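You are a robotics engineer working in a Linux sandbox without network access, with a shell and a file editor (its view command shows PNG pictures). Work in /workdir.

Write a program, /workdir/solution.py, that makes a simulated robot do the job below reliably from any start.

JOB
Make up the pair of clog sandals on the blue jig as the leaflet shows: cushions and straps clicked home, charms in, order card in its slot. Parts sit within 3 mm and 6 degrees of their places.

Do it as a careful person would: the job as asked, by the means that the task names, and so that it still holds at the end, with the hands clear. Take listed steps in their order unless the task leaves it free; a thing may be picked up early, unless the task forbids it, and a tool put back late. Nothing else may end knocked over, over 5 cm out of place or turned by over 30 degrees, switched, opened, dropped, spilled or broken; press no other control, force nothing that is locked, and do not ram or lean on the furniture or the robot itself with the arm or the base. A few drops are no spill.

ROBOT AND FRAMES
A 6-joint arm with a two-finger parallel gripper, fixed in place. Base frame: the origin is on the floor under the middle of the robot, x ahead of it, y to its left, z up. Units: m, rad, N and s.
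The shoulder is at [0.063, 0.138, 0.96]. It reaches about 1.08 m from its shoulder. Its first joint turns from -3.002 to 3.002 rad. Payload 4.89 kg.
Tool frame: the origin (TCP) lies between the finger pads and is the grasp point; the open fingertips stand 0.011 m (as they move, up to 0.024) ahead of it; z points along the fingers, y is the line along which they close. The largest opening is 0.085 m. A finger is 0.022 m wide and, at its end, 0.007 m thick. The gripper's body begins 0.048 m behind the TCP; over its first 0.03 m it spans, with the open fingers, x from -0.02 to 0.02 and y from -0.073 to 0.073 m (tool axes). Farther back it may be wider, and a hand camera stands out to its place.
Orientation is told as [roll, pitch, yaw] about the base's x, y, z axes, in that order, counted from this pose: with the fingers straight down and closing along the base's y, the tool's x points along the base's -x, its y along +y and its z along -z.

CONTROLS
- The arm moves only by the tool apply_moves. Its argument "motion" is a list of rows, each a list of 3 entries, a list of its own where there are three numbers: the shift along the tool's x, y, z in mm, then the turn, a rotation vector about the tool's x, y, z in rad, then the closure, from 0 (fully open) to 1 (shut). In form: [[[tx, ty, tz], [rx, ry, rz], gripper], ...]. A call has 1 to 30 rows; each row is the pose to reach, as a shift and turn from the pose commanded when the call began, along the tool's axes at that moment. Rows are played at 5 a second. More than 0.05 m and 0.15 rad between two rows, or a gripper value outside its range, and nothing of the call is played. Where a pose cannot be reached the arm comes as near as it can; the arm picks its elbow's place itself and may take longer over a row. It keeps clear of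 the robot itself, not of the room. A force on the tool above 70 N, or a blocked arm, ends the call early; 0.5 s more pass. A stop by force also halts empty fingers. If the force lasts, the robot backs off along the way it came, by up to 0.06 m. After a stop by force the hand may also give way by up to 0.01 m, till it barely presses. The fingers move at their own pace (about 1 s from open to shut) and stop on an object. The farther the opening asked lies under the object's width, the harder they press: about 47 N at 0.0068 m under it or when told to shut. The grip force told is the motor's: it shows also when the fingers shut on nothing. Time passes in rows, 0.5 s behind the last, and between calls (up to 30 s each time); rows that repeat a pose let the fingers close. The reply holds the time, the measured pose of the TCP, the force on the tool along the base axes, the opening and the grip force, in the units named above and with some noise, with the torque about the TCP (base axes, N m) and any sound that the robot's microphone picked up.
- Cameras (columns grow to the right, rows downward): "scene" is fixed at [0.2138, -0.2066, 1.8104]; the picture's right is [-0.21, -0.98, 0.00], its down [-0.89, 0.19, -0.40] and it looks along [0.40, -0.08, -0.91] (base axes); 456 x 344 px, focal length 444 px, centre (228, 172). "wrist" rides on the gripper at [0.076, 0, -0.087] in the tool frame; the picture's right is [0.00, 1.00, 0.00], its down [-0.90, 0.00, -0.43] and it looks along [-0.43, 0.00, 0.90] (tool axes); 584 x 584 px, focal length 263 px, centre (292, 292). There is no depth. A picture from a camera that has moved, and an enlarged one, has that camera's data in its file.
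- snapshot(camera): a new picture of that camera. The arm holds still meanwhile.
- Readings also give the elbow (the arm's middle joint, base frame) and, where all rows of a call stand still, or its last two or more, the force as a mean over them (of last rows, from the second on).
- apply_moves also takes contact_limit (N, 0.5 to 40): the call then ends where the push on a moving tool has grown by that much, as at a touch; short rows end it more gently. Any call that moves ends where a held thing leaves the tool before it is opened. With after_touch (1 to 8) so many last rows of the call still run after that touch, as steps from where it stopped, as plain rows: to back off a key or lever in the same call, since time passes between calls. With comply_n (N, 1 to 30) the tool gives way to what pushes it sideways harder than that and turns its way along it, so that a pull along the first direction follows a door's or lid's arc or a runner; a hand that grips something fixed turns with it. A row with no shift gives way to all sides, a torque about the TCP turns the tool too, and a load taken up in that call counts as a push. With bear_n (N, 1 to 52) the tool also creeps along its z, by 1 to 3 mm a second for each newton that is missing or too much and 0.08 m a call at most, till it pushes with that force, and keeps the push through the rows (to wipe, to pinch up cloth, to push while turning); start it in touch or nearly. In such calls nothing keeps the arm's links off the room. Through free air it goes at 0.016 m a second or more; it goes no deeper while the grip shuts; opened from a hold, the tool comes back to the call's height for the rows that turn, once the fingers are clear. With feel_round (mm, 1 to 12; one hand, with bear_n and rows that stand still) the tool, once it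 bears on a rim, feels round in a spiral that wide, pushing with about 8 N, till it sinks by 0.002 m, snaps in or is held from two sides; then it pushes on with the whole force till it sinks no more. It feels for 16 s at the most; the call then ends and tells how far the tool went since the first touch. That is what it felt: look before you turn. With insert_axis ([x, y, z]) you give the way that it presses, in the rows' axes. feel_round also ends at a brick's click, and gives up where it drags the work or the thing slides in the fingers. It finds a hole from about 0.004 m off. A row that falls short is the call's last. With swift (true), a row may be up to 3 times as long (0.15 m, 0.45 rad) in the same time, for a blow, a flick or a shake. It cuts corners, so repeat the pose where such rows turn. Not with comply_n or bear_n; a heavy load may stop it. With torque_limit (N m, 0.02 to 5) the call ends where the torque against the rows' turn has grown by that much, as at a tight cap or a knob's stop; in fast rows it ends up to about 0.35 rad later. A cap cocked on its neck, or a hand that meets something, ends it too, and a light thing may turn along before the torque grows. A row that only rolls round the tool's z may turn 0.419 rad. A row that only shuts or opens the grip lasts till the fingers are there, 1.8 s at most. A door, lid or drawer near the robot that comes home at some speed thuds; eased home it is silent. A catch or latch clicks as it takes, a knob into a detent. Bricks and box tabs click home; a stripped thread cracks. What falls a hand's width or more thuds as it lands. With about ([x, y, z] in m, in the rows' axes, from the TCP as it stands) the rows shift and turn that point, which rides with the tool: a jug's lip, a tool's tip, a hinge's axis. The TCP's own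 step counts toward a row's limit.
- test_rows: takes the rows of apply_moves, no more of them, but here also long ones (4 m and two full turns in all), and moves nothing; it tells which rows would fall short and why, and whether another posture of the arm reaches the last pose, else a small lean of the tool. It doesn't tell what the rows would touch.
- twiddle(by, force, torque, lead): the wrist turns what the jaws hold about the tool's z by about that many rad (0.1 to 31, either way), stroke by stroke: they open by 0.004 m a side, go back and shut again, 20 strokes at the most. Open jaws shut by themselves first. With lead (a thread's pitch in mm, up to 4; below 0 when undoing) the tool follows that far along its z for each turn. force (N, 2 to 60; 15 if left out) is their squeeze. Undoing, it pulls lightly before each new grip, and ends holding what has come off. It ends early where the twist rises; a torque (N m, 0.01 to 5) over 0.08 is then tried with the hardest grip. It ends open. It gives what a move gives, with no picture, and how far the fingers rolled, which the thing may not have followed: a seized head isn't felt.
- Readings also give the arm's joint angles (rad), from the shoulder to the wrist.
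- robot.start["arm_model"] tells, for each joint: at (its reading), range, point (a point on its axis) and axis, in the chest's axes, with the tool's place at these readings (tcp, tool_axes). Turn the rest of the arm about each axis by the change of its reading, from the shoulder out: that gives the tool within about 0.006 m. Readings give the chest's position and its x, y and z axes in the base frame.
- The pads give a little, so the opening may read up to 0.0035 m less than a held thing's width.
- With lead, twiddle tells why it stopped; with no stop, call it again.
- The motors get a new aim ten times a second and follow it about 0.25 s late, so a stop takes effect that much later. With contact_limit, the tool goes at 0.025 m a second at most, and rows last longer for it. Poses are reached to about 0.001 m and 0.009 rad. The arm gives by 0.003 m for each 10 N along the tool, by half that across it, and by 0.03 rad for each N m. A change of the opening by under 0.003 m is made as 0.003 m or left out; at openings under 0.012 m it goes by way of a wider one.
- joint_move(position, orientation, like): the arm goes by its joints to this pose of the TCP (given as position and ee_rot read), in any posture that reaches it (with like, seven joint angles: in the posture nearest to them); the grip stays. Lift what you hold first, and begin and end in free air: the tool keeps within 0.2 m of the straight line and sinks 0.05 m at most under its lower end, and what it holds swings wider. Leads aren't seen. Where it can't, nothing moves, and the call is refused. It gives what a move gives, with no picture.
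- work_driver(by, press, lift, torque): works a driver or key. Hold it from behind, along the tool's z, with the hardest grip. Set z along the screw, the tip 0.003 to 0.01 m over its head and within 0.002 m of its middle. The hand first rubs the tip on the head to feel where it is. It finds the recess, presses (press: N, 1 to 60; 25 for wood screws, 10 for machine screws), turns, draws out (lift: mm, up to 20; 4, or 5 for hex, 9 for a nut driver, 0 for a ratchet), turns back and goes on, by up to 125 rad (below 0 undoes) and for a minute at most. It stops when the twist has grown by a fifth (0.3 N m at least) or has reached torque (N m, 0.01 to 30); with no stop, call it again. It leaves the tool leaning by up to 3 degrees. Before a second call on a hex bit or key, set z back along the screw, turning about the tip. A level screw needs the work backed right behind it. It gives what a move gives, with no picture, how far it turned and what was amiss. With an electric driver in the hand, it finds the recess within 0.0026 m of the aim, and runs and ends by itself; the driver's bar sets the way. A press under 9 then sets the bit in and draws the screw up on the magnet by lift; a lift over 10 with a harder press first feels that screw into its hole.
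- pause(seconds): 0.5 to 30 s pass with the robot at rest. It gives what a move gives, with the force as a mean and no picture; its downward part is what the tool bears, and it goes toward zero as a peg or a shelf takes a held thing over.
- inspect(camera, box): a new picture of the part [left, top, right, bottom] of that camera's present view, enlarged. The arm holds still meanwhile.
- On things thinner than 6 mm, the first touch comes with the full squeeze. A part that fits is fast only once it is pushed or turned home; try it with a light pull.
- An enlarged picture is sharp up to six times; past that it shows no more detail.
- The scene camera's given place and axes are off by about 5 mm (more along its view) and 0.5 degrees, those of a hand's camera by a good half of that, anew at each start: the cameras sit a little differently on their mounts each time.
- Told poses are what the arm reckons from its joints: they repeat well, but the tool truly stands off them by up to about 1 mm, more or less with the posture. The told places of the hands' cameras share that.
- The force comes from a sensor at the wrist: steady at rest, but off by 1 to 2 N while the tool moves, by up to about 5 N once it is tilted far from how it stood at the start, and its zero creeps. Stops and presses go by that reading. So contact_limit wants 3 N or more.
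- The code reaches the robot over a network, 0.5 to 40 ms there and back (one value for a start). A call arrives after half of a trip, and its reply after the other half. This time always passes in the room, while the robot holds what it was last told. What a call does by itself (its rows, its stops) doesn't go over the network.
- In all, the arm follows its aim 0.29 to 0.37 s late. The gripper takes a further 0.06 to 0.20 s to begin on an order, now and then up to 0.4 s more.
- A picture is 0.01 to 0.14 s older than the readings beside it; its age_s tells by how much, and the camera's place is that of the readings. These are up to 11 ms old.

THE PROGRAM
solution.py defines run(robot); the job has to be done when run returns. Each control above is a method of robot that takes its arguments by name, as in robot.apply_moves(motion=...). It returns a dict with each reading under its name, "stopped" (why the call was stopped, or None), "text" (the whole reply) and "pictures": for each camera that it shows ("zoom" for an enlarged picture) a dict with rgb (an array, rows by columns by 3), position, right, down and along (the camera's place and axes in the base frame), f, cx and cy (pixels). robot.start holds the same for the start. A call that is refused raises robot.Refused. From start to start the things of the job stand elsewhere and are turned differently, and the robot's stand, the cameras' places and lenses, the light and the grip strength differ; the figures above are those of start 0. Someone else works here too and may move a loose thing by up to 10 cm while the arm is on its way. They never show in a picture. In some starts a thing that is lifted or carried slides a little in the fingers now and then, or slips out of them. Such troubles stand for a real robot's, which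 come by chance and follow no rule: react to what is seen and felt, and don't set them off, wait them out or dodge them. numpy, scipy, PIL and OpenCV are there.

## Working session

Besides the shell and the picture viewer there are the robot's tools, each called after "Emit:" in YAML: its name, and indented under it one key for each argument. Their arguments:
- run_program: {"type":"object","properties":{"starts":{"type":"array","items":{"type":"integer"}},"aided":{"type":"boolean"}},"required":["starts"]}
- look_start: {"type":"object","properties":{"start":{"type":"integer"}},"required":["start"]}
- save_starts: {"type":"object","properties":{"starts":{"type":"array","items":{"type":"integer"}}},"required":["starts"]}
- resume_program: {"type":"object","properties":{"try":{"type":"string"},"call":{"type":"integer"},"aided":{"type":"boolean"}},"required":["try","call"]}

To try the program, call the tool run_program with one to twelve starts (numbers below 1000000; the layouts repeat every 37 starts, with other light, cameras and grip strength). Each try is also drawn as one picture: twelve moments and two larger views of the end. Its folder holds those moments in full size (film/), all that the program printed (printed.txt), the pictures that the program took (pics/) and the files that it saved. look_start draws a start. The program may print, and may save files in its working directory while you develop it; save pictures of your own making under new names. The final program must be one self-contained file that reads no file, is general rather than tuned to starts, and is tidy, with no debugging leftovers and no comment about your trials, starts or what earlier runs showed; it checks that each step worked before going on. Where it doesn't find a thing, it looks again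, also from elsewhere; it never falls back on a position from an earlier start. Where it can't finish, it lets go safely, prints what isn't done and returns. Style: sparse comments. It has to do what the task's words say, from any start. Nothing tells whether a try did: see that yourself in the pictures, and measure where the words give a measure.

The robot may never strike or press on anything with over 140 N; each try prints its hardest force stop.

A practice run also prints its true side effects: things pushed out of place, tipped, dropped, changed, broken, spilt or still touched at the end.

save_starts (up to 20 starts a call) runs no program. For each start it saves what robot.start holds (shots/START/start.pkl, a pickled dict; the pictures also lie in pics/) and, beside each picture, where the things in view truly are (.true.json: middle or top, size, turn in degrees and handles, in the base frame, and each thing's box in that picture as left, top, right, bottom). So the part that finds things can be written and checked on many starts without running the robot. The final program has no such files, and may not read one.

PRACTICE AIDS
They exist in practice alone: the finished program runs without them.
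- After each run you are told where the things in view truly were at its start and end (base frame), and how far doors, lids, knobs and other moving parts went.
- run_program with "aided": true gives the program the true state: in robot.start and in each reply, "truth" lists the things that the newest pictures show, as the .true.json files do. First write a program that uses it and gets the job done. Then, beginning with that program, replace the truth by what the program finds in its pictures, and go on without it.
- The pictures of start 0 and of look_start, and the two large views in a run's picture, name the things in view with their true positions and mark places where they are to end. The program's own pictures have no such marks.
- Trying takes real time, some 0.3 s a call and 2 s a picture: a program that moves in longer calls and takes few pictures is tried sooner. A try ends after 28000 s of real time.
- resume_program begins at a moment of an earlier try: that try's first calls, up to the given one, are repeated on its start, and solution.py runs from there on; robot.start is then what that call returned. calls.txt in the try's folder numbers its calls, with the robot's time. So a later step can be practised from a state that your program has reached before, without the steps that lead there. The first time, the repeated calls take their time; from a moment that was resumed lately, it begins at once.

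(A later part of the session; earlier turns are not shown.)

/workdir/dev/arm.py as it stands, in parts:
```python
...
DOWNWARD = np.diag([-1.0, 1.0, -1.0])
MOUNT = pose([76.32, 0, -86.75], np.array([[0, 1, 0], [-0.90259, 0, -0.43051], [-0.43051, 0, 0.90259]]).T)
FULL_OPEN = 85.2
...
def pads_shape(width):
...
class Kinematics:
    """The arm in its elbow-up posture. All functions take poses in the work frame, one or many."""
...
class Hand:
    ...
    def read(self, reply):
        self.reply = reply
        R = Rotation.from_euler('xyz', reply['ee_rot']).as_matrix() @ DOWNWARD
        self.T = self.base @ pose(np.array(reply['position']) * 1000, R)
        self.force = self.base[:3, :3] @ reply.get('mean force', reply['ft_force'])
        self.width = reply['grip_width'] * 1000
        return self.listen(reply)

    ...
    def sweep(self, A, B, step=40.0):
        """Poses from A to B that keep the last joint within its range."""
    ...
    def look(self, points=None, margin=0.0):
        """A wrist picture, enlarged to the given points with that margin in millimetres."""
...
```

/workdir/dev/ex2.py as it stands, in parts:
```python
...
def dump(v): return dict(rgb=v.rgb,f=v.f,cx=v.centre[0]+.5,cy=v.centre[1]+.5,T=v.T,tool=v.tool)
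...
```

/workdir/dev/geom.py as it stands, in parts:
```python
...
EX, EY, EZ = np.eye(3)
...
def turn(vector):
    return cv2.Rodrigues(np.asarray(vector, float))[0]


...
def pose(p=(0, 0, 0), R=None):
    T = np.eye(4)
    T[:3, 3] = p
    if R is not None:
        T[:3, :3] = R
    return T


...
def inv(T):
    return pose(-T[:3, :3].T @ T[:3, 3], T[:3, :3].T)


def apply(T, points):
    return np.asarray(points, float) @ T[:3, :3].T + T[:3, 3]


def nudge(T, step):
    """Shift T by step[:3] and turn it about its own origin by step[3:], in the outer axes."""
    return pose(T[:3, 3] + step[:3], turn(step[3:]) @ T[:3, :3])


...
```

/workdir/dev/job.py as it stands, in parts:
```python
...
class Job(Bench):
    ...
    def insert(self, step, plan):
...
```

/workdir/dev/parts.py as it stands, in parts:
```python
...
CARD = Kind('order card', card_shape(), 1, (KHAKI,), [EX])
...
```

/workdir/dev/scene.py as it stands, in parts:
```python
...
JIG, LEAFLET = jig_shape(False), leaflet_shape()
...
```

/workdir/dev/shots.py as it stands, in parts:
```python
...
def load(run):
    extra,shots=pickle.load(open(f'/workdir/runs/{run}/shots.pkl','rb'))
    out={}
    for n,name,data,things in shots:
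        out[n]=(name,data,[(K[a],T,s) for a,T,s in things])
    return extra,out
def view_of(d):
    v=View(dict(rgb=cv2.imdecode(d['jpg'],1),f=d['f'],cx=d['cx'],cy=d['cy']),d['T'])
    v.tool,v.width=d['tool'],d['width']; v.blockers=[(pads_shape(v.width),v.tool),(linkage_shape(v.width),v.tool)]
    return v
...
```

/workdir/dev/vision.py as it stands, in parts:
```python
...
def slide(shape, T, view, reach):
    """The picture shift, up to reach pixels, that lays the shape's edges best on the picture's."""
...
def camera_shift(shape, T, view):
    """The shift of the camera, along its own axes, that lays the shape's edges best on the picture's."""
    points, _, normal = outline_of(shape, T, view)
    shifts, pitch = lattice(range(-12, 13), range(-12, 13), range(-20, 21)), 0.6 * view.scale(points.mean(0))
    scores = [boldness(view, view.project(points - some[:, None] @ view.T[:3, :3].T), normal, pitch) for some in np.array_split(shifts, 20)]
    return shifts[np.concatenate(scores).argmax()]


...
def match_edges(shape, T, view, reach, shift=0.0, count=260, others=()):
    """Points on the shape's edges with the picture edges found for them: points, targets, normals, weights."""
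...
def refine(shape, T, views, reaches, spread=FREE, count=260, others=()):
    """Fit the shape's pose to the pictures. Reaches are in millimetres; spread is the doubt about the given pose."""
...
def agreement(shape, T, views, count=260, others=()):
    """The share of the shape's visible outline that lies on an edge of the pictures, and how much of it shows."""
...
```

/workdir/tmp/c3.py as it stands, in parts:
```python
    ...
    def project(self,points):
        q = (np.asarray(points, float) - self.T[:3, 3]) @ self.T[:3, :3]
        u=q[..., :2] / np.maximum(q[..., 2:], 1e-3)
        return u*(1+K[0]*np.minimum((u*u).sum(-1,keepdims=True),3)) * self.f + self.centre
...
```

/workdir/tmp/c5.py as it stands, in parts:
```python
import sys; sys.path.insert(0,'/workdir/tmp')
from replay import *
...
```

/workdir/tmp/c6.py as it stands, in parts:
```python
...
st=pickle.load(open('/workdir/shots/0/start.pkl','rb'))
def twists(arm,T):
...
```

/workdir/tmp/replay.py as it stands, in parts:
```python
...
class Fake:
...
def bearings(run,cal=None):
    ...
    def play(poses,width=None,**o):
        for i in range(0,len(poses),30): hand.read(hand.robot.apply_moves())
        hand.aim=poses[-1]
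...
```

```bash
cd /workdir; ls runs | awk -F_ '{print $1}' | uniq -c | tr '\n' ' '; cat > tmp/c7.py <<'E'
import sys; sys.path.insert(0,'/workdir/tmp')
from replay import *
from c6 import twists
np.set_printoptions(suppress=True,linewidth=200)
def cal(hand):
    marks, views = np.array([[20, -75, 15], [20, 75, 15], [150, -75, 15], [150, 75, 15]]), []
    for x, y, z, yaw in ((20, 0, 150, 0), (60, 130, 130, 0), (60, -130, 130, 0), (170, 0, 190, 0),
                         (60, 0, 130, 80), (60, 0, 130, -80)):
        T = pose([x, y, z], turn(EZ * np.radians(yaw)) @ DOWNWARD)
        hand.play(hand.sweep(hand.aim, T) + [T])
        views.append(hand.look(marks, 8))
        if len(views) == 1:
            pads = pads_shape(FULL_OPEN)
            fingers = hand.look(apply(hand.T, pads.vertices), 6)
            fingers.blockers = fingers.blockers[1:]
    hand.told_error = np.mean([view.told_error for view in views], 0)
    tools = [nudge(view.tool, -hand.told_error) for view in [fingers] + views]
    for view, tool in zip([fingers] + views, tools):
        view.blockers = [(shape, tool) for shape, _ in view.blockers]
    shapes = [pads] + [JIG] * len(views)
    allv=[fingers]+views
    f0=[v.f for v in allv]; Js=[twists(hand.arm,t) for t in tools]
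    for mode,free in (('q45f',[10,11,12]),):
      idx=list(range(10))+free
      def full(y):
        x=np.zeros(14); x[idx]=y; return x
      def arrange(y):
        x=full(y); ts=[nudge(t,x[11:13]/300@J[3:]) for t,J in zip(tools,Js)]
        for view, tool,f in zip(allv, ts,f0):
            view.T = tool @ MOUNT @ pose(x[:3], turn(x[3:6] / 100)); view.f=f*(1+x[10]/100)
        return [ts[0]] + [pose(x[6:9], turn([0,x[13]/100, x[9] / 100]))] * len(views)
      def misfit(x):
        out = []
        for i, (view, T, (points, targets, normal, weight)) in enumerate(zip(allv, arrange(x), matches)):
            error = ((view.project(apply(T, points)) - targets) * normal).sum(1)
            out.append(error * np.sqrt(weight) * (1.0 if i == 0 else 0.5))
        return np.concatenate(out + [x * 0.1])
      x = np.zeros(len(idx))
      x[:3] = camera_shift(pads, arrange(x)[0], fingers)
      for reach in (None, 6, 6,4, 3, 3):
        matches = []
        for view, shape, T in zip(allv, shapes, arrange(x)):
            shift = slide(shape, T, view, 40) if reach is None and shape is JIG else 0.0
            points, *rest = match_edges(shape, T, view, reach or 8, shift, 500)
            matches.append((apply(inv(T), points), *rest))
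        r = least_squares(misfit, x, loss='soft_l1' if reach is None else 'cauchy', f_scale=0.5); x=r.x
      print(run,'%.0f'%r.cost,full(x)[10:13].round(2),np.array([agreement(s,T,[v])[0] for v,s,T in zip(allv,shapes,arrange(x))]).round(2),'z %.1f'%(inv(hand.base)[2,3]+x[8]),flush=True)
    return np.eye(4),0
for run in sys.argv[1:]:
    try: bearings(run,cal)
    except Exception as ex: print(run,'failed',repr(ex)[:60])
E
R=$(ls runs | grep -E "^02[0-7]_" | awk -F_start '!s[$2]++' ); n=$(echo "$R" | wc -l); (OMP_NUM_THREADS=1 timeout 550 python3 tmp/c7.py $(echo "$R" | awk 'NR%2') > tmp/o1.txt & OMP_NUM_THREADS=1 timeout 550 python3 tmp/c7.py $(echo "$R" | awk 'NR%2==0') > tmp/o2.txt; wait); cat tmp/o1.txt tmp/o2.txt | sort
```

```text
      1 002       1 003       1 004       1 005       1 006       1 007       1 008       2 009      10 010       1 011       1 012       1 013       6 014       2 015       3 016      12 017      12 018       1 019       1 020      12 021      12 022       1 023       9 024       8 025       8 026       8 027       2 029 020_start0 failed StopIteration()
021_start10 57 [-0.43 -0.25  0.66] [0.96 0.89 0.87 0.76 0.84 0.86 0.83] z 749.0
021_start14 58 [-0.77 -1.04  0.21] [0.97 0.85 0.77 0.79 0.87 0.83 0.86] z 748.1
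021_start15 57 [-0.78 -0.41  0.4 ] [0.97 0.86 0.9  0.76 0.8  0.8  0.83] z 748.8
021_start16 53 [-0.51 -0.51  0.45] [0.98 0.88 0.87 0.76 0.84 0.85 0.86] z 748.9
021_start18 61 [-1.19 -0.1  -0.27] [0.96 0.88 0.8  0.83 0.82 0.76 0.84] z 748.8
021_start38 60 [-1.01  1.   -0.43] [0.95 0.9  0.88 0.84 0.82 0.75 0.8 ] z 748.9
021_start39 53 [-1.01  0.98  0.47] [0.97 0.9  0.86 0.82 0.82 0.8  0.81] z 748.9
021_start40 54 [-1.04 -0.01 -0.25] [0.97 0.88 0.88 0.8  0.83 0.81 0.86] z 749.3
021_start41 36 [0.26 3.22 0.25] [0.95 0.08 0.06 0.18 0.07 0.18 0.16] z 752.9
021_start43 51 [-0.85 -0.01 -0.07] [0.97 0.91 0.87 0.86 0.85 0.82 0.82] z 749.0
021_start44 67 [-0.32  0.66 -0.32] [0.98 0.78 0.71 0.72 0.82 0.81 0.83] z 748.4
021_start45 53 [-0.53 -0.06 -0.11] [0.98 0.88 0.89 0.73 0.82 0.83 0.86] z 749.1
022_start37 53 [-0.81  0.29  0.04] [0.98 0.87 0.89 0.79 0.82 0.83 0.86] z 748.6
022_start46 57 [-0.97  0.56 -0.27] [0.97 0.91 0.87 0.8  0.82 0.78 0.84] z 749.2
022_start47 56 [-0.93 -0.07  0.31] [0.97 0.9  0.85 0.84 0.82 0.78 0.81] z 748.6
022_start48 57 [-0.49 -0.98  0.59] [0.97 0.86 0.86 0.75 0.81 0.84 0.87] z 748.7
022_start49 54 [-0.87 -0.87  0.19] [0.98 0.9  0.84 0.83 0.81 0.82 0.86] z 748.6
022_start50 55 [-1.22 -0.03 -0.15] [0.96 0.87 0.86 0.86 0.83 0.77 0.81] z 749.1
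022_start51 57 [-0.57  0.4  -0.95] [0.93 0.88 0.88 0.77 0.82 0.84 0.87] z 748.0
022_start52 59 [-0.92  0.08  0.72] [0.95 0.91 0.88 0.84 0.84 0.8  0.82] z 748.9
022_start53 53 [-0.41  0.01  0.82] [0.98 0.84 0.83 0.75 0.87 0.85 0.85] z 748.8
022_start54 58 [-0.65 -0.24 -2.04] [0.98 0.88 0.84 0.83 0.82 0.79 0.82] z 749.1
022_start55 47 [-0.69 -0.5  -0.07] [0.97 0.9  0.9  0.86 0.84 0.83 0.88] z 748.7
022_start56 59 [-0.55 -0.74 -0.57] [0.96 0.88 0.85 0.8  0.8  0.81 0.85] z 748.2
023_start78 51 [-0.92  0.1  -0.25] [0.97 0.91 0.84 0.85 0.81 0.82 0.81] z 749.3
024_start76 57 [-0.55 -0.33 -0.06] [0.98 0.87 0.8  0.82 0.8  0.82 0.85] z 749.3
026_start111 55 [-0.53 -0.32 -0.01] [0.97 0.89 0.89 0.76 0.8  0.84 0.85] z 749.4
026_start112 51 [-1.07  0.25  0.11] [0.97 0.88 0.88 0.88 0.84 0.79 0.84] z 749.2
026_start113 57 [-0.96 -0.25 -0.08] [0.97 0.84 0.86 0.83 0.81 0.78 0.83] z 748.6
026_start114 58 [-0.87  0.47  0.61] [0.97 0.91 0.82 0.84 0.83 0.78 0.85] z 749.1
026_start115 59 [-0.96 -0.07  0.07] [0.91 0.88 0.86 0.87 0.82 0.81 0.81] z 749.0
026_start116 50 [-0.6   0.28  0.02] [0.98 0.91 0.89 0.79 0.84 0.84 0.84] z 749.1
026_start117 61 [-0.83  0.21 -0.45] [0.97 0.84 0.82 0.81 0.8  0.8  0.82] z 749.8
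026_start118 55 [-1.1   0.11 -0.12] [0.96 0.89 0.86 0.86 0.84 0.8  0.85] z 749.0
027_start119 60 [-0.75  0.84 -0.42] [0.98 0.89 0.84 0.8  0.83 0.78 0.82] z 749.6
027_start120 60 [-1.01  0.09  0.27] [0.98 0.86 0.84 0.85 0.82 0.76 0.83] z 749.2
027_start121 54 [-0.65 -0.27 -0.21] [0.97 0.89 0.88 0.83 0.81 0.81 0.86] z 749.0
027_start122 53 [-0.28 -0.53  0.09] [0.97 0.83 0.86 0.77 0.82 0.85 0.86] z 748.5
027_start123 59 [-0.59 -0.07  0.34] [0.97 0.87 0.86 0.78 0.81 0.8  0.86] z 748.8
027_start124 55 [-0.61  0.01  0.14] [0.98 0.92 0.82 0.83 0.84 0.85 0.78] z 748.8
027_start125 62 [-1.08 -0.97 -0.18] [0.96 0.86 0.83 0.78 0.74 0.82 0.79] z 749.5
027_start126 64 [-0.79 -1.01  1.75] [0.92 0.85 0.82 0.83 0.82 0.82 0.86] z 748.9
```

```bash
cd /workdir; echo touch; cat runs/02[67]_*/log.txt | grep "   touch" | awk '{s+=$3; q+=$3*$3; n++} END {print n, s/n, sqrt(q/n-s*s/n/n)}'; python3 - <<'E'
s=open('/workdir/tmp/c7.py').read()
s=s.replace("(('q45f',[10,11,12]),)","(('f',[10,11,12]),('z',[14,11,12]),('xz',[14,15,11,12]),('all',[10,14,15,11,12]),('all+pitch',[10,14,15,11,12,13]))")
s=s.replace("np.zeros(14)","np.zeros(16)").replace("return [ts[0]] +","return [ts[0]@pose([x[15],0,x[14]])] +")
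s=s.replace("print(run,'%.0f'%r.cost,full(x)[10:13].round(2),","print(run,'%9s %.0f'%(mode,r.cost),full(x)[10:].round(2),")
open('/workdir/tmp/c8.py','w').write(s)
E
(OMP_NUM_THREADS=1 timeout 550 python3 tmp/c8.py 026_start111 026_start112 026_start113 026_start114 027_start126 > tmp/o1.txt & OMP_NUM_THREADS=1 timeout 550 python3 tmp/c8.py 027_start119 027_start120 027_start121 027_start122 022_start54 > tmp/o2.txt; wait); cat tmp/o1.txt tmp/o2.txt | sort -s -k2,2
```

```text
touch
90 1.19844 0.21365
026_start111         f 55 [-0.53 -0.32 -0.01  0.    0.    0.  ] [0.97 0.89 0.89 0.76 0.8  0.84 0.85] z 749.4
026_start112         f 51 [-1.07  0.25  0.11  0.    0.    0.  ] [0.97 0.88 0.88 0.88 0.84 0.79 0.84] z 749.2
026_start113         f 57 [-0.96 -0.25 -0.08  0.    0.    0.  ] [0.97 0.84 0.86 0.83 0.81 0.78 0.83] z 748.6
026_start114         f 58 [-0.87  0.47  0.61  0.    0.    0.  ] [0.97 0.91 0.82 0.84 0.83 0.78 0.85] z 749.1
027_start126         f 64 [-0.79 -1.01  1.75  0.    0.    0.  ] [0.92 0.85 0.82 0.83 0.82 0.82 0.86] z 748.9
027_start119         f 60 [-0.75  0.84 -0.42  0.    0.    0.  ] [0.98 0.89 0.84 0.8  0.83 0.78 0.82] z 749.6
027_start120         f 60 [-1.01  0.09  0.27  0.    0.    0.  ] [0.98 0.86 0.84 0.85 0.82 0.76 0.83] z 749.2
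027_start121         f 54 [-0.65 -0.27 -0.21  0.    0.    0.  ] [0.97 0.89 0.88 0.83 0.81 0.81 0.86] z 749.0
027_start122         f 53 [-0.28 -0.53  0.09  0.    0.    0.  ] [0.97 0.83 0.86 0.77 0.82 0.85 0.86] z 748.5
022_start54         f 58 [-0.65 -0.24 -2.04  0.    0.    0.  ] [0.98 0.88 0.84 0.83 0.82 0.79 0.82] z 749.1
026_start111         z 57 [ 0.   -0.73  0.14  0.    1.43  0.  ] [0.96 0.9  0.86 0.74 0.81 0.85 0.84] z 747.6
026_start112         z 60 [ 0.   -0.57  0.08  0.    5.54  0.  ] [0.97 0.89 0.79 0.76 0.83 0.82 0.82] z 742.9
026_start113         z 63 [ 0.   -1.03  0.05  0.    1.12  0.  ] [0.97 0.87 0.81 0.72 0.78 0.83 0.84] z 746.8
026_start114         z 64 [ 0.   -0.2   0.72  0.    1.08  0.  ] [0.97 0.91 0.79 0.76 0.83 0.79 0.83] z 747.4
027_start126         z 67 [ 0.   -1.58  1.78  0.   -0.44  0.  ] [0.91 0.88 0.77 0.75 0.81 0.83 0.85] z 748.7
027_start119         z 48 [  0.     0.57  -0.34   0.   -12.21   0.  ] [0.95 0.9  0.71 0.68 0.82 0.82 0.86] z 761.3
027_start120         z 64 [ 0.   -0.5   0.41  0.   -8.45  0.  ] [0.98 0.87 0.86 0.75 0.81 0.72 0.81] z 756.6
027_start121         z 59 [ 0.   -0.71 -0.21  0.    0.46  0.  ] [0.97 0.9  0.82 0.77 0.81 0.84 0.85] z 747.9
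027_start122         z 53 [ 0.   -0.77  0.12  0.   -0.    0.  ] [0.97 0.84 0.86 0.75 0.82 0.86 0.85] z 748.2
022_start54         z 60 [ 0.   -0.65 -2.11  0.   -4.88  0.  ] [0.98 0.9  0.76 0.7  0.82 0.8  0.81] z 753.4
026_start111        xz 56 [ 0.   -0.46  0.06  0.    2.96  0.33] [0.96 0.9  0.86 0.76 0.8  0.85 0.86] z 746.0
026_start112        xz 60 [ 0.   -0.28  0.13  0.    7.34  0.39] [0.94 0.89 0.82 0.8  0.83 0.82 0.86] z 741.0
026_start113        xz 63 [ 0.   -0.86  0.05  0.    1.88  0.2 ] [0.97 0.86 0.8  0.73 0.79 0.82 0.83] z 746.0
026_start114        xz 60 [ 0.    0.21  0.74  0.   -0.2   0.49] [0.97 0.92 0.81 0.77 0.83 0.79 0.86] z 748.4
027_start126        xz 67 [ 0.   -1.3   1.75  0.    0.13  0.35] [0.92 0.87 0.78 0.78 0.81 0.82 0.87] z 748.0
027_start119        xz 56 [  0.     0.6   -0.36   0.   -12.52   0.37] [0.96 0.9  0.8  0.7  0.82 0.79 0.86] z 761.5
027_start120        xz 60 [ 0.   -0.09  0.33  0.   -6.78  0.69] [0.98 0.86 0.86 0.8  0.81 0.75 0.85] z 754.9
027_start121        xz 58 [ 0.   -0.44 -0.19  0.    0.52  0.34] [0.97 0.89 0.85 0.76 0.81 0.82 0.86] z 747.8
027_start122        xz 53 [ 0.   -0.78  0.12  0.   -0.   -0.01] [0.97 0.84 0.86 0.75 0.82 0.86 0.85] z 748.2
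022_start54        xz 57 [ 0.   -0.25 -2.03  0.   -4.76  0.56] [0.98 0.88 0.83 0.78 0.81 0.81 0.85] z 753.1
026_start111       all 56 [ 0.   -0.46  0.06  0.    2.99  0.33] [0.96 0.9  0.86 0.76 0.8  0.85 0.86] z 746.0
026_start112       all 58 [-0.68 -0.01  0.15  0.    6.45  0.07] [0.95 0.88 0.84 0.85 0.83 0.82 0.85] z 742.6
026_start113       all 61 [-0.67 -0.66 -0.02  0.    1.44 -0.17] [0.97 0.86 0.85 0.76 0.8  0.8  0.85] z 747.1
026_start114       all 57 [-0.88  0.57  0.6   0.   -1.08  0.09] [0.96 0.91 0.82 0.85 0.83 0.78 0.84] z 750.1
027_start126       all 64 [-0.8  -1.01  1.75  0.    0.13 -0.01] [0.92 0.85 0.82 0.83 0.82 0.82 0.86] z 748.8
027_start119       all 46 [-1.66  0.29  0.21  0.   -0.42 -0.21] [0.09 0.87 0.9  0.89 0.85 0.79 0.79] z 790.1
027_start120       all 55 [-1.26  0.27  0.22  0.   -5.1  -0.03] [0.98 0.86 0.86 0.86 0.82 0.75 0.82] z 754.5
027_start121       all 57 [-0.47 -0.33 -0.2   0.    2.13  0.09] [0.97 0.89 0.87 0.8  0.81 0.81 0.86] z 746.7
027_start122       all 52 [-0.51 -0.59  0.09  0.    0.05 -0.26] [0.97 0.83 0.87 0.76 0.82 0.85 0.86] z 748.7
022_start54       all 54 [-0.9   0.06 -1.95  0.   -4.22  0.06] [0.97 0.87 0.87 0.85 0.82 0.8  0.8 ] z 753.5
026_start111 all+pitch 52 [ 0.08  0.3  -0.18  0.66  1.92  0.32] [0.96 0.87 0.86 0.78 0.8  0.86 0.86] z 747.4
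026_start112 all+pitch 49 [-0.37  0.57  0.2   0.74  5.13  0.  ] [0.97 0.88 0.87 0.88 0.84 0.85 0.84] z 744.1
026_start113 all+pitch 55 [-0.37  0.34 -0.17  0.96  1.88 -0.14] [0.97 0.86 0.86 0.85 0.82 0.83 0.85] z 747.0
026_start114 all+pitch 53 [-0.52  1.16  0.6   0.74 -1.18  0.13] [0.97 0.89 0.83 0.87 0.82 0.81 0.87] z 750.4
027_start126 all+pitch 57 [-0.43 -0.31  1.77  0.83 -0.64 -0.02] [0.92 0.87 0.86 0.89 0.81 0.85 0.86] z 749.8
027_start119 all+pitch 46 [ -0.02   1.55  -0.31   0.95 -11.41   0.15] [0.96 0.9  0.88 0.88 0.85 0.83 0.85] z 761.1
027_start120 all+pitch 53 [-0.85  0.52  0.23  0.55 -4.57 -0.  ] [0.98 0.85 0.85 0.86 0.81 0.8  0.84] z 754.0
027_start121 all+pitch 52 [-0.26  0.2  -0.22  0.65  3.63  0.05] [0.97 0.87 0.84 0.83 0.83 0.84 0.87] z 745.5
027_start122 all+pitch 47 [ 0.03  0.37  0.1   0.91  0.29 -0.07] [0.97 0.89 0.87 0.85 0.82 0.83 0.86] z 748.5
022_start54 all+pitch 48 [-0.32  0.51 -1.86  0.78 -6.52  0.11] [0.98 0.86 0.86 0.88 0.82 0.82 0.83] z 755.8
```

```bash
cd /workdir; cat > tmp/c9.py <<'E'
import sys; sys.path.insert(0,'/workdir/tmp')
from replay import *
from c6 import twists
OUT={}
def cal(hand):
    marks, views = np.array([[20, -75, 15], [20, 75, 15], [150, -75, 15], [150, 75, 15]]), []
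    for x, y, z, yaw in ((20, 0, 150, 0), (60, 130, 130, 0), (60, -130, 130, 0), (170, 0, 190, 0),
                         (60, 0, 130, 80), (60, 0, 130, -80)):
        T = pose([x, y, z], turn(EZ * np.radians(yaw)) @ DOWNWARD)
        hand.play(hand.sweep(hand.aim, T) + [T])
        views.append(hand.look(marks, 8))
        if len(views) == 1:
            pads = pads_shape(FULL_OPEN)
            fingers = hand.look(apply(hand.T, pads.vertices), 6)
            fingers.blockers = fingers.blockers[1:]
    hand.told_error = np.mean([view.told_error for view in views], 0)
    tools = [nudge(view.tool, -hand.told_error) for view in [fingers] + views]
    for view, tool in zip([fingers] + views, tools):
        view.blockers = [(shape, tool) for shape, _ in view.blockers]
    shapes = [pads] + [JIG] * len(views)
    allv=[fingers]+views
    Js=[twists(hand.arm,t) for t in tools]
    def arrange(x):
        ts=[nudge(t,x[10:12]/300@J[3:]) for t,J in zip(tools,Js)]
        for view, tool in zip(allv, ts):
            view.T = tool @ MOUNT @ pose(x[:3], turn(x[3:6] / 100))
        return [ts[0]] + [pose(x[6:9], turn([0,0, x[9] / 100]))] * len(views)
    def misfit(x):
        out = []
        for i, (view, T, (points, targets, normal, weight)) in enumerate(zip(allv, arrange(x), matches)):
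            error = ((view.project(apply(T, points)) - targets) * normal).sum(1)
            out.append(error * np.sqrt(weight) * (1.0 if i == 0 else 0.5))
        return np.concatenate(out + [x * 0.1])
    x = np.zeros(12)
    x[:3] = camera_shift(pads, arrange(x)[0], fingers)
    for reach in (None, 6, 6,4, 3, 3):
        matches = []
        for view, shape, T in zip(allv, shapes, arrange(x)):
            shift = slide(shape, T, view, 40) if reach is None and shape is JIG else 0.0
            points, *rest = match_edges(shape, T, view, reach or 8, shift, 500 if shape is pads or reach is None else 1500)
            matches.append((apply(inv(T), points), *rest))
        r = least_squares(misfit, x, loss='soft_l1' if reach is None else 'cauchy', f_scale=0.5); x=r.x
    OUT[run]=dict(x=x,tools=tools,Js=Js,matches=matches,cams=[(v.f,v.centre) for v in allv],base=hand.base)
    return np.eye(4),0
for run in sys.argv[2:]:
    bearings(run,cal)
pickle.dump(OUT,open(sys.argv[1],'wb'))
E
R=$(ls runs | grep -E "^02[267]_" | awk -F_start '!s[$2]++' ); (OMP_NUM_THREADS=1 timeout 550 python3 tmp/c9.py tmp/m1.pkl $(echo "$R" | awk 'NR%2')  & OMP_NUM_THREADS=1 timeout 550 python3 tmp/c9.py tmp/m2.pkl $(echo "$R" | awk 'NR%2==0'); wait)
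cat > tmp/c10.py <<'E'
import sys; sys.path.insert(0,'/workdir/dev')
from shots import *
from scipy.sparse import lil_matrix
np.set_printoptions(suppress=True,linewidth=200,precision=2)
D={**pickle.load(open('/workdir/tmp/m1.pkl','rb')),**pickle.load(open('/workdir/tmp/m2.pkl','rb'))}
names='f letter_z letter_x letter_ys block_z block_x block_hx block_hy edge_x edge_y foot_z'.split()
def res(d,x,g):
    out=[]
    for i,(t,J,(p,tg,nr,w),(f,c)) in enumerate(zip(d['tools'],d['Js'],d['matches'],d['cams'])):
        t=nudge(t,x[10:12]/300@J[3:]); C=t@MOUNT@pose(x[:3],turn(x[3:6]/100))
        if i==0: P=apply(t,p)
        else:
            p=p.copy(); letter=(p[:,0]<60)&(abs(p[:,1])<70); block=(p[:,0]>120)&(p[:,0]<147)&(abs(p[:,1])<33); edge=~letter&~block
            top=p[:,2]>15
            p[letter]+=np.c_[np.full(letter.sum(),g[2]),np.sign(p[letter,1])*g[3],np.full(letter.sum(),g[1])]
            sx=np.sign(p[:,0]-135)*(abs(p[:,0]-135)>9); sy=np.sign(p[:,1])*(abs(p[:,1])>30)
            p[block,2]+=np.where(top[block],g[4],g[10]); p[block,0]+=g[5]+g[6]*sx[block]; p[block,1]+=g[7]*sy[block]
            p[edge,0]+=g[8]*(p[edge,0]>149); p[edge,1]+=g[9]*np.sign(p[edge,1])*(abs(p[edge,1])>119)
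            P=apply(pose(x[6:9],turn([0,0,x[9]/100])),p)
        q=apply(inv(C),P); e=((q[:,:2]/q[:,2:]*f*(1+g[0]/100)+c-tg)*nr).sum(1)
        out.append(e*np.sqrt(w)*(1 if i==0 else .3))
    return np.concatenate(out+[x*.1])
runs=list(D)
def solve(free):
    X={r:D[r]['x'].copy() for r in runs}; g=np.zeros(11)
    for it in range(6):
        H=np.eye(len(free))*1.; b=-g[free]*1.; st={}; cost=0
        for r in runs:
            e=res(D[r],X[r],g); w=1/(1+(e/.3)**2); cost+=np.log1p((e/.3)**2).sum()
            A=np.array([(res(D[r],X[r]+1e-3*np.eye(12)[k],g)-e)/1e-3 for k in range(12)]).T
            B=np.array([(res(D[r],X[r],g+1e-3*np.eye(11)[k])-e)/1e-3 for k in free]).reshape(len(free),len(e)).T
            AA=np.linalg.inv(A.T@(A*w[:,None])); AB=A.T@(B*w[:,None]); Ae=A.T@(w*e)
            H+=B.T@(B*w[:,None])-AB.T@AA@AB; b-=B.T@(w*e)-AB.T@AA@Ae; st[r]=(AA,AB,Ae)
        dg=np.linalg.solve(H,b) if free else np.zeros(0); g[free]+=dg
        for r in runs: AA,AB,Ae=st[r]; X[r]-=AA@(Ae+AB@dg)
    x=np.array(list(X.values())); z=np.array([inv(D[r]['base'])[2,3]+X[r][8] for r in runs])
    print('%.0f'%(cost/len(runs)),{names[k]:round(g[k],2) for k in free},'dq mean',x[:,10:].mean(0),'sd',x[:,10:].std(0),'z %.2f %.2f'%(z.mean(),z.std()),'mount mean',x[:,:6].mean(0),flush=True)
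    return X,g
for free in ([],[0],[1],[1,2,3,4,5,6,7,8,9,10],[0,1,2,3,4,5,6,7,8,9,10]): solve(free)
E
OMP_NUM_THREADS=1 python3 tmp/c10.py
```

```text
1390 {} dq mean [-0.7  0.1] sd [0.5  0.68] z 748.26 0.37 mount mean [ 0.05 -0.92  0.16  0.07 -0.07  0.06]
1299 {'f': np.float64(-0.8)} dq mean [-0.1   0.05] sd [0.48 0.65] z 748.93 0.37 mount mean [ 0.03 -1.17  1.15 -0.14 -0.06  0.04]
1334 {'letter_z': np.float64(0.56)} dq mean [-0.07  0.04] sd [0.49 0.66] z 747.86 0.37 mount mean [ 0.02 -0.97  0.18  0.03 -0.05  0.03]
878 {'letter_z': np.float64(1.05), 'letter_x': np.float64(-0.35), 'letter_ys': np.float64(-0.06), 'block_z': np.float64(0.47), 'block_x': np.float64(0.15), 'block_hx': np.float64(-0.03), 'block_hy': np.float64(-0.19), 'edge_x': np.float64(0.16), 'edge_y': np.float64(0.17), 'foot_z': np.float64(0.58)} dq mean [-0.21 -0.03] sd [0.44 0.66] z 747.42 0.37 mount mean [ 0.01 -0.92  0.17  0.07 -0.04  0.03]
878 {'f': np.float64(0.02), 'letter_z': np.float64(1.06), 'letter_x': np.float64(-0.35), 'letter_ys': np.float64(-0.06), 'block_z': np.float64(0.48), 'block_x': np.float64(0.15), 'block_hx': np.float64(-0.03), 'block_hy': np.float64(-0.19), 'edge_x': np.float64(0.17), 'edge_y': np.float64(0.17), 'foot_z': np.float64(0.59)} dq mean [-0.22 -0.03] sd [0.44 0.66] z 747.39 0.37 mount mean [ 0.01 -0.91  0.14  0.08 -0.04  0.03]
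```

```bash
cd /workdir; cat > tmp/c11.py <<'E'
import sys; sys.path.insert(0,'/workdir/dev'); sys.path.insert(0,'/workdir/tmp')
src=open('/workdir/tmp/c10.py').read().split('for free in')[0]; exec(src)
from c6 import twists, st
G=np.array([0,1.05,-.35,-.06,.47,.15,-.03,-.19,.16,.17,.58])
def fitx(d,g,mask):
    def f(y): return res(d,y*mask,g)
    return least_squares(f,d['x']*mask,loss='cauchy',f_scale=.4).x*mask
for run in sys.argv[1:]:
    e,S=load(run); arm=Kinematics(st); arm.shoulder=e['shoulder']
    groups=[(th[0][0],th[0][1],[view_of(d) for d in data]) for n,(name,data,th) in S.items() if name=='examine' and th[0][2]>.49 and th[0][0] is not CARD and not th[0][0].large][:22]
    out=[]
    for label,g,mask,dz in (('base',G*0,[0,0],0),('q5',G*0,[0,1],0),('jig+q5',G,[0,1],0),('jig+q45',G,[1,1],0),('jig+q45+z',G,[1,1],-1)):
        x=fitx(D[run],g,np.r_[np.ones(10),mask]); ag=[]
        for k,T,vs in groups:
            for v in vs: v.T=nudge(v.tool,x[10:12]/300@twists(arm,v.tool)[3:])@pose(dz*EZ)@MOUNT@pose(x[:3],turn(x[3:6]/100))
            ag.append(refine(k.shape,T,vs,(3,2,1.5,1),np.array([5,5,5,.1,.1,.1]),120).score)
        out.append('%s %.3f'%(label,np.mean(ag)))
    print(run,x[10:],*out,flush=True)
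E
(OMP_NUM_THREADS=1 timeout 550 python3 tmp/c11.py 027_start126 027_start125 027_start119 026_start114 022_start48 022_start49 022_start54 > tmp/o1.txt & OMP_NUM_THREADS=1 timeout 550 python3 tmp/c11.py 027_start124 027_start123 026_start113 026_start112 022_start51 022_start53 022_start56 022_start46> tmp/o2.txt; wait); cat tmp/o1.txt tmp/o2.txt
```

```text
027_start126 [-1.09  1.84] base 0.629 q5 0.690 jig+q5 0.705 jig+q45 0.740 jig+q45+z 0.739
027_start125 [-1.18 -0.24] base 0.781 q5 0.785 jig+q5 0.787 jig+q45 0.780 jig+q45+z 0.770
027_start119 [ 0.73 -0.46] base 0.782 q5 0.791 jig+q5 0.791 jig+q45 0.768 jig+q45+z 0.794
026_start114 [0.28 0.72] base 0.764 q5 0.776 jig+q5 0.780 jig+q45 0.779 jig+q45+z 0.802
027_start124 [-0.09  0.17] base 0.815 q5 0.814 jig+q5 0.814 jig+q45 0.816 jig+q45+z 0.830
027_start123 [-0.04  0.26] base 0.791 q5 0.770 jig+q5 0.784 jig+q45 0.784 jig+q45+z 0.798
026_start113 [-0.41 -0.12] base 0.810 q5 0.809 jig+q5 0.807 jig+q45 0.804 jig+q45+z 0.809
026_start112 [-0.11  0.15] base 0.811 q5 0.810 jig+q5 0.810 jig+q45 0.810 jig+q45+z 0.814
022_start51 [ 0.48 -1.11] base 0.738 q5 0.772 jig+q5 0.766 jig+q45 0.764 jig+q45+z 0.779Traceback (most recent call last):
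  File "/workdir/tmp/c11.py", line 9, in <module>
    e,S=load(run); arm=Kinematics(st); arm.shoulder=e['shoulder']
        ~~~~^^^^^
  File "/workdir/dev/shots.py", line 5, in load
    extra,shots=pickle.load(open(f'/workdir/runs/{run}/shots.pkl','rb'))
                            ~~~~^^^^^^^^^^^^^^^^^^^^^^^^^^^^^^^^^^^^^^^
FileNotFoundError: [Errno 2] No such file or directory: '/workdir/runs/022_start48/shots.pkl'
Traceback (most recent call last):
  File "/workdir/tmp/c11.py", line 9, in <module>
    e,S=load(run); arm=Kinematics(st); arm.shoulder=e['shoulder']
        ~~~~^^^^^
  File "/workdir/dev/shots.py", line 5, in load
    extra,shots=pickle.load(open(f'/workdir/runs/{run}/shots.pkl','rb'))
                            ~~~~^^^^^^^^^^^^^^^^^^^^^^^^^^^^^^^^^^^^^^^
FileNotFoundError: [Errno 2] No such file or directory: '/workdir/runs/022_start53/shots.pkl'
```

```bash
cd /workdir; grep -h -H "examined" runs/02[1-7]_*/log.txt | awk '{for(i=3;i<=NF;i++) if ($i ~ /^-?[0-9]\.[0-9][0-9]$/) {s=$i; break}; if (s<0.6) print s, $0}' | sort -n | cut -c1-150 | sed 's/runs\///; s/\/log.txt//' | awk '{print}' | head -90
```

```text
-0.17 025_start49:c1020 examined heel -0.17 [-202.8 168.6 16.0]r[-55.7 -58.9 73.5] tilt 74.45 moved [0.8 0.0 -1.2]
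-0.13 021_start39:c711 examined order card -0.13 [147.5 -199.3 1.1]r[-1.3 0.1 0.7] tilt 1.30 moved [1.2 1.0 -1.9]
0.10 027_start126:c860 examined daisy 0.10 [41.1 49.2 56.0]r[-77.8 -147.1 -13.4] tilt 164.01 moved [-22.7 11.7 -40.8]
0.18 027_start122:c201 examined heel tip 0.18 [374.3 497.1 -2.2]r[16.3 -10.8 140.9] tilt 14.98 moved [-11.0 9.7 -0.7]
0.19 025_start76:c1629 examined daisy 0.19 [9.4 -69.0 53.9]r[136.5 101.0 8.4] tilt 168.56 moved [7.4 -2.7 -20.4]
0.23 027_start126:c1061 examined daisy 0.23 [38.1 -19.8 38.5]r[162.4 15.5 -69.0] tilt 134.05 moved [-34.0 16.4 -55.1]
0.26 022_start52:c312 examined toe strap 0.26 [51.1 -30.4 31.9]r[-6.1 -0.8 4.0] tilt 6.16 moved [-0.5 -0.8 -0.8]
0.28 025_start49:c698 examined heel 0.28 [422.0 -801.8 23.7]r[-96.0 31.8 145.0] tilt 69.75 moved [-13.4 -2.1 20.1]
0.30 024_start49:c1176 examined order card 0.30 [-44.2 16.9 92.8]r[-123.6 117.6 15.9] tilt 166.32 moved [8.2 -6.8 10.4]
0.30 025_start37:c41 examined heel tip 0.30 [-141.2 330.0 -0.0]r[0.0 0.0 18.6] tilt 0.04 moved [0.2 -0.3 0.0]
0.31 022_start52:c354 examined toe strap 0.31 [44.2 -30.3 34.7]r[-6.5 -1.6 -166.8] tilt 4.59 moved [-7.5 -3.4 -1.4]
0.31 025_start49:c710 examined heel 0.31 [414.9 -808.4 18.0]r[-120.3 5.0 124.6] tilt 87.86 moved [0.5 -0.2 -2.0]
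0.32 025_start49:c686 examined heel 0.32 [178.2 -810.5 -9.0]r[0.0 0.0 89.9] tilt 0.00 moved [-0.5 -0.7 -0.0]
0.34 025_start49:c726 examined heel 0.34 [316.6 -828.9 -3.3]r[-2.6 5.8 -0.7] tilt 6.40 moved [1.2 -15.1 -6.4]
0.37 025_start50:c957 examined stud 0.37 [5.9 35.3 37.9]r[-50.3 8.8 94.3] tilt 45.08 moved [-3.6 -2.8 12.1]
0.37 025_start76:c1382 examined daisy 0.37 [6.4 -71.0 37.0]r[0.0 0.1 35.0] tilt 0.06 moved [10.9 -1.8 -34.1]
0.38 026_start112:c426 examined daisy 0.38 [217.6 413.6 11.9]r[-159.2 -83.3 -0.4] tilt 179.63 moved [-0.6 -0.2 1.4]
0.41 025_start55:c232 examined cushion 0.41 [-96.1 425.2 0.1]r[-0.0 -0.0 -178.4] tilt 0.03 moved [0.2 0.2 0.1]
0.42 025_start49:c184 examined heel 0.42 [-52.5 176.9 26.5]r[88.3 24.7 33.3] tilt 90.00 moved [-3.6 4.6 8.4]
0.42 025_start49:c239 examined heel 0.42 [-49.7 157.6 26.4]r[28.7 116.3 118.5] tilt 90.01 moved [-1.0 1.5 0.6]
0.43 025_start55:c279 examined cushion 0.43 [-126.5 -430.7 0.2]r[-0.0 0.0 -118.9] tilt 0.03 moved [0.1 0.1 0.2]
0.47 025_start76:c1325 examined daisy 0.47 [6.9 -72.6 56.5]r[-166.6 11.0 -15.1] tilt 163.93 moved [0.0 -0.2 -0.1]
0.48 024_start55:c520 examined toe strap 0.48 [94.5 50.8 54.6]r[168.5 -0.1 63.1] tilt 138.93 moved [1.7 0.1 1.6]
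0.48 026_start114:c595 examined order card 0.48 [133.8 -6.6 69.6]r[-179.0 -5.2 1.3] tilt 178.78 moved [-1.4 -5.5 4.6]
0.49 025_start76:c1241 examined daisy 0.49 [6.4 -72.4 56.5]r[-51.9 157.1 11.0] tilt 163.93 moved [-0.5 -0.2 0.3]
0.50 024_start54:c648 examined daisy 0.50 [152.0 425.6 1.9]r[-39.9 -19.6 -57.4] tilt 42.54 moved [-0.0 0.5 1.1]
0.50 024_start54:c850 examined daisy 0.50 [-155.9 291.6 11.6]r[97.5 -72.0 121.8] tilt 89.40 moved [3.1 -2.2 -2.5]
0.50 025_start50:c741 examined stud 0.50 [-11.6 41.5 47.3]r[-132.8 3.0 -119.4] tilt 96.07 moved [0.7 0.0 0.7]
0.50 025_start50:c780 examined stud 0.50 [-11.6 41.4 47.1]r[-132.4 3.0 -119.5] tilt 95.85 moved [0.2 0.5 -0.1]
0.50 025_start55:c792 examined daisy 0.50 [189.2 -444.2 -8.2]r[-0.2 0.2 58.3] tilt 0.22 moved [-0.1 0.5 0.8]
0.50 027_start126:c707 examined daisy 0.50 [-153.3 -275.0 11.0]r[53.8 -88.7 91.4] tilt 89.03 moved [-1.3 2.2 1.8]
0.50 027_start126:c830 examined daisy 0.50 [-152.1 -275.0 11.3]r[61.1 78.5 -74.8] tilt 90.03 moved [-0.2 -1.0 1.0]
0.51 022_start54:c841 examined daisy 0.51 [152.5 425.0 1.0]r[-39.1 -25.2 -61.9] tilt 44.13 moved [0.1 -1.1 -0.1]
0.51 024_start54:c895 examined daisy 0.51 [-156.0 291.1 11.5]r[101.6 -48.5 109.3] tilt 89.32 moved [2.6 -3.1 -1.4]
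0.52 024_start54:c606 examined daisy 0.52 [-151.8 295.0 11.2]r[72.5 -62.3 62.8] tilt 89.24 moved [0.1 -2.1 -1.7]
0.53 024_start54:c454 examined toe strap 0.53 [-46.1 -423.0 15.1]r[-91.5 -51.5 -91.7] tilt 89.89 moved [1.7 -0.0 -1.8]
0.53 025_start49:c212 examined heel 0.53 [-47.6 170.3 22.0]r[39.5 52.2 -68.4] tilt 61.17 moved [-3.6 -3.8 10.5]
0.53 025_start50:c702 examined stud 0.53 [-11.6 41.8 47.4]r[-131.9 5.9 -119.6] tilt 95.61 moved [-0.0 -5.1 0.0]
0.53 027_start126:c687 examined daisy 0.53 [134.6 -487.0 9.8]r[-6.3 -158.6 -13.4] tilt 157.19 moved [-1.7 -1.1 -1.1]
0.54 024_start49:c287 examined cushion 0.54 [-153.5 -423.4 0.8]r[3.8 1.0 -105.6] tilt 3.44 moved [0.4 -0.3 0.8]
0.54 024_start54:c120 examined heel tip 0.54 [-123.3 -157.0 30.9]r[-72.9 67.1 72.9] tilt 90.13 moved [1.0 2.2 1.5]
0.55 022_start54:c751 examined instep strap 0.55 [-97.0 286.6 12.0]r[-23.9 -87.6 -24.0] tilt 89.98 moved [0.5 -0.0 -0.2]
0.55 025_start50:c665 examined stud 0.55 [-11.6 46.9 47.4]r[131.4 3.0 118.7] tilt 95.78 moved [-0.0 -0.1 -0.0]
0.55 025_start55:c307 examined cushion 0.55 [-126.2 -429.9 0.0]r[-0.0 -0.0 -117.8] tilt 0.01 moved [-0.1 0.6 0.0]
0.55 027_start126:c310 examined toe strap 0.55 [53.7 -311.6 15.5]r[0.6 89.5 0.4] tilt 89.48 moved [-0.5 -1.0 0.6]
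0.56 024_start55:c352 examined cushion 0.56 [-125.5 -430.2 0.1]r[0.0 0.0 61.0] tilt 0.05 moved [0.8 1.3 0.1]
0.57 027_start126:c396 examined instep strap 0.57 [130.0 181.9 13.4]r[-115.4 -22.3 -114.1] tilt 90.54 moved [1.2 -0.4 3.1]
0.58 025_start49:c112 examined heel 0.58 [-46.1 167.8 23.9]r[33.7 41.3 -72.1] tilt 49.53 moved [-0.4 -5.2 15.9]
0.58 026_start117:c304 examined toe strap 0.58 [60.7 -322.3 16.0]r[103.2 39.2 -102.8] tilt 90.23 moved [0.2 0.1 0.7]
0.59 024_start48:c789 examined daisy 0.59 [173.1 -498.1 2.4]r[-75.5 -52.2 -36.4] tilt 89.77 moved [0.6 -0.3 1.2]
0.59 025_start53:c137 examined heel tip 0.59 [-97.4 -148.0 30.0]r[-137.9 -100.3 53.8] tilt 144.94 moved [0.3 -0.7 0.7]
0.59 026_start113:c750 examined order card 0.59 [131.8 27.9 50.0]r[81.9 -8.6 6.0] tilt 82.28 moved [-3.6 4.8 8.9]
```

```bash
cd /workdir; OMP_NUM_THREADS=1 python3 dev/shots.py 027_start122:13,24,38,39,40 -s 400 -c 4
```

```text
(no output)
```

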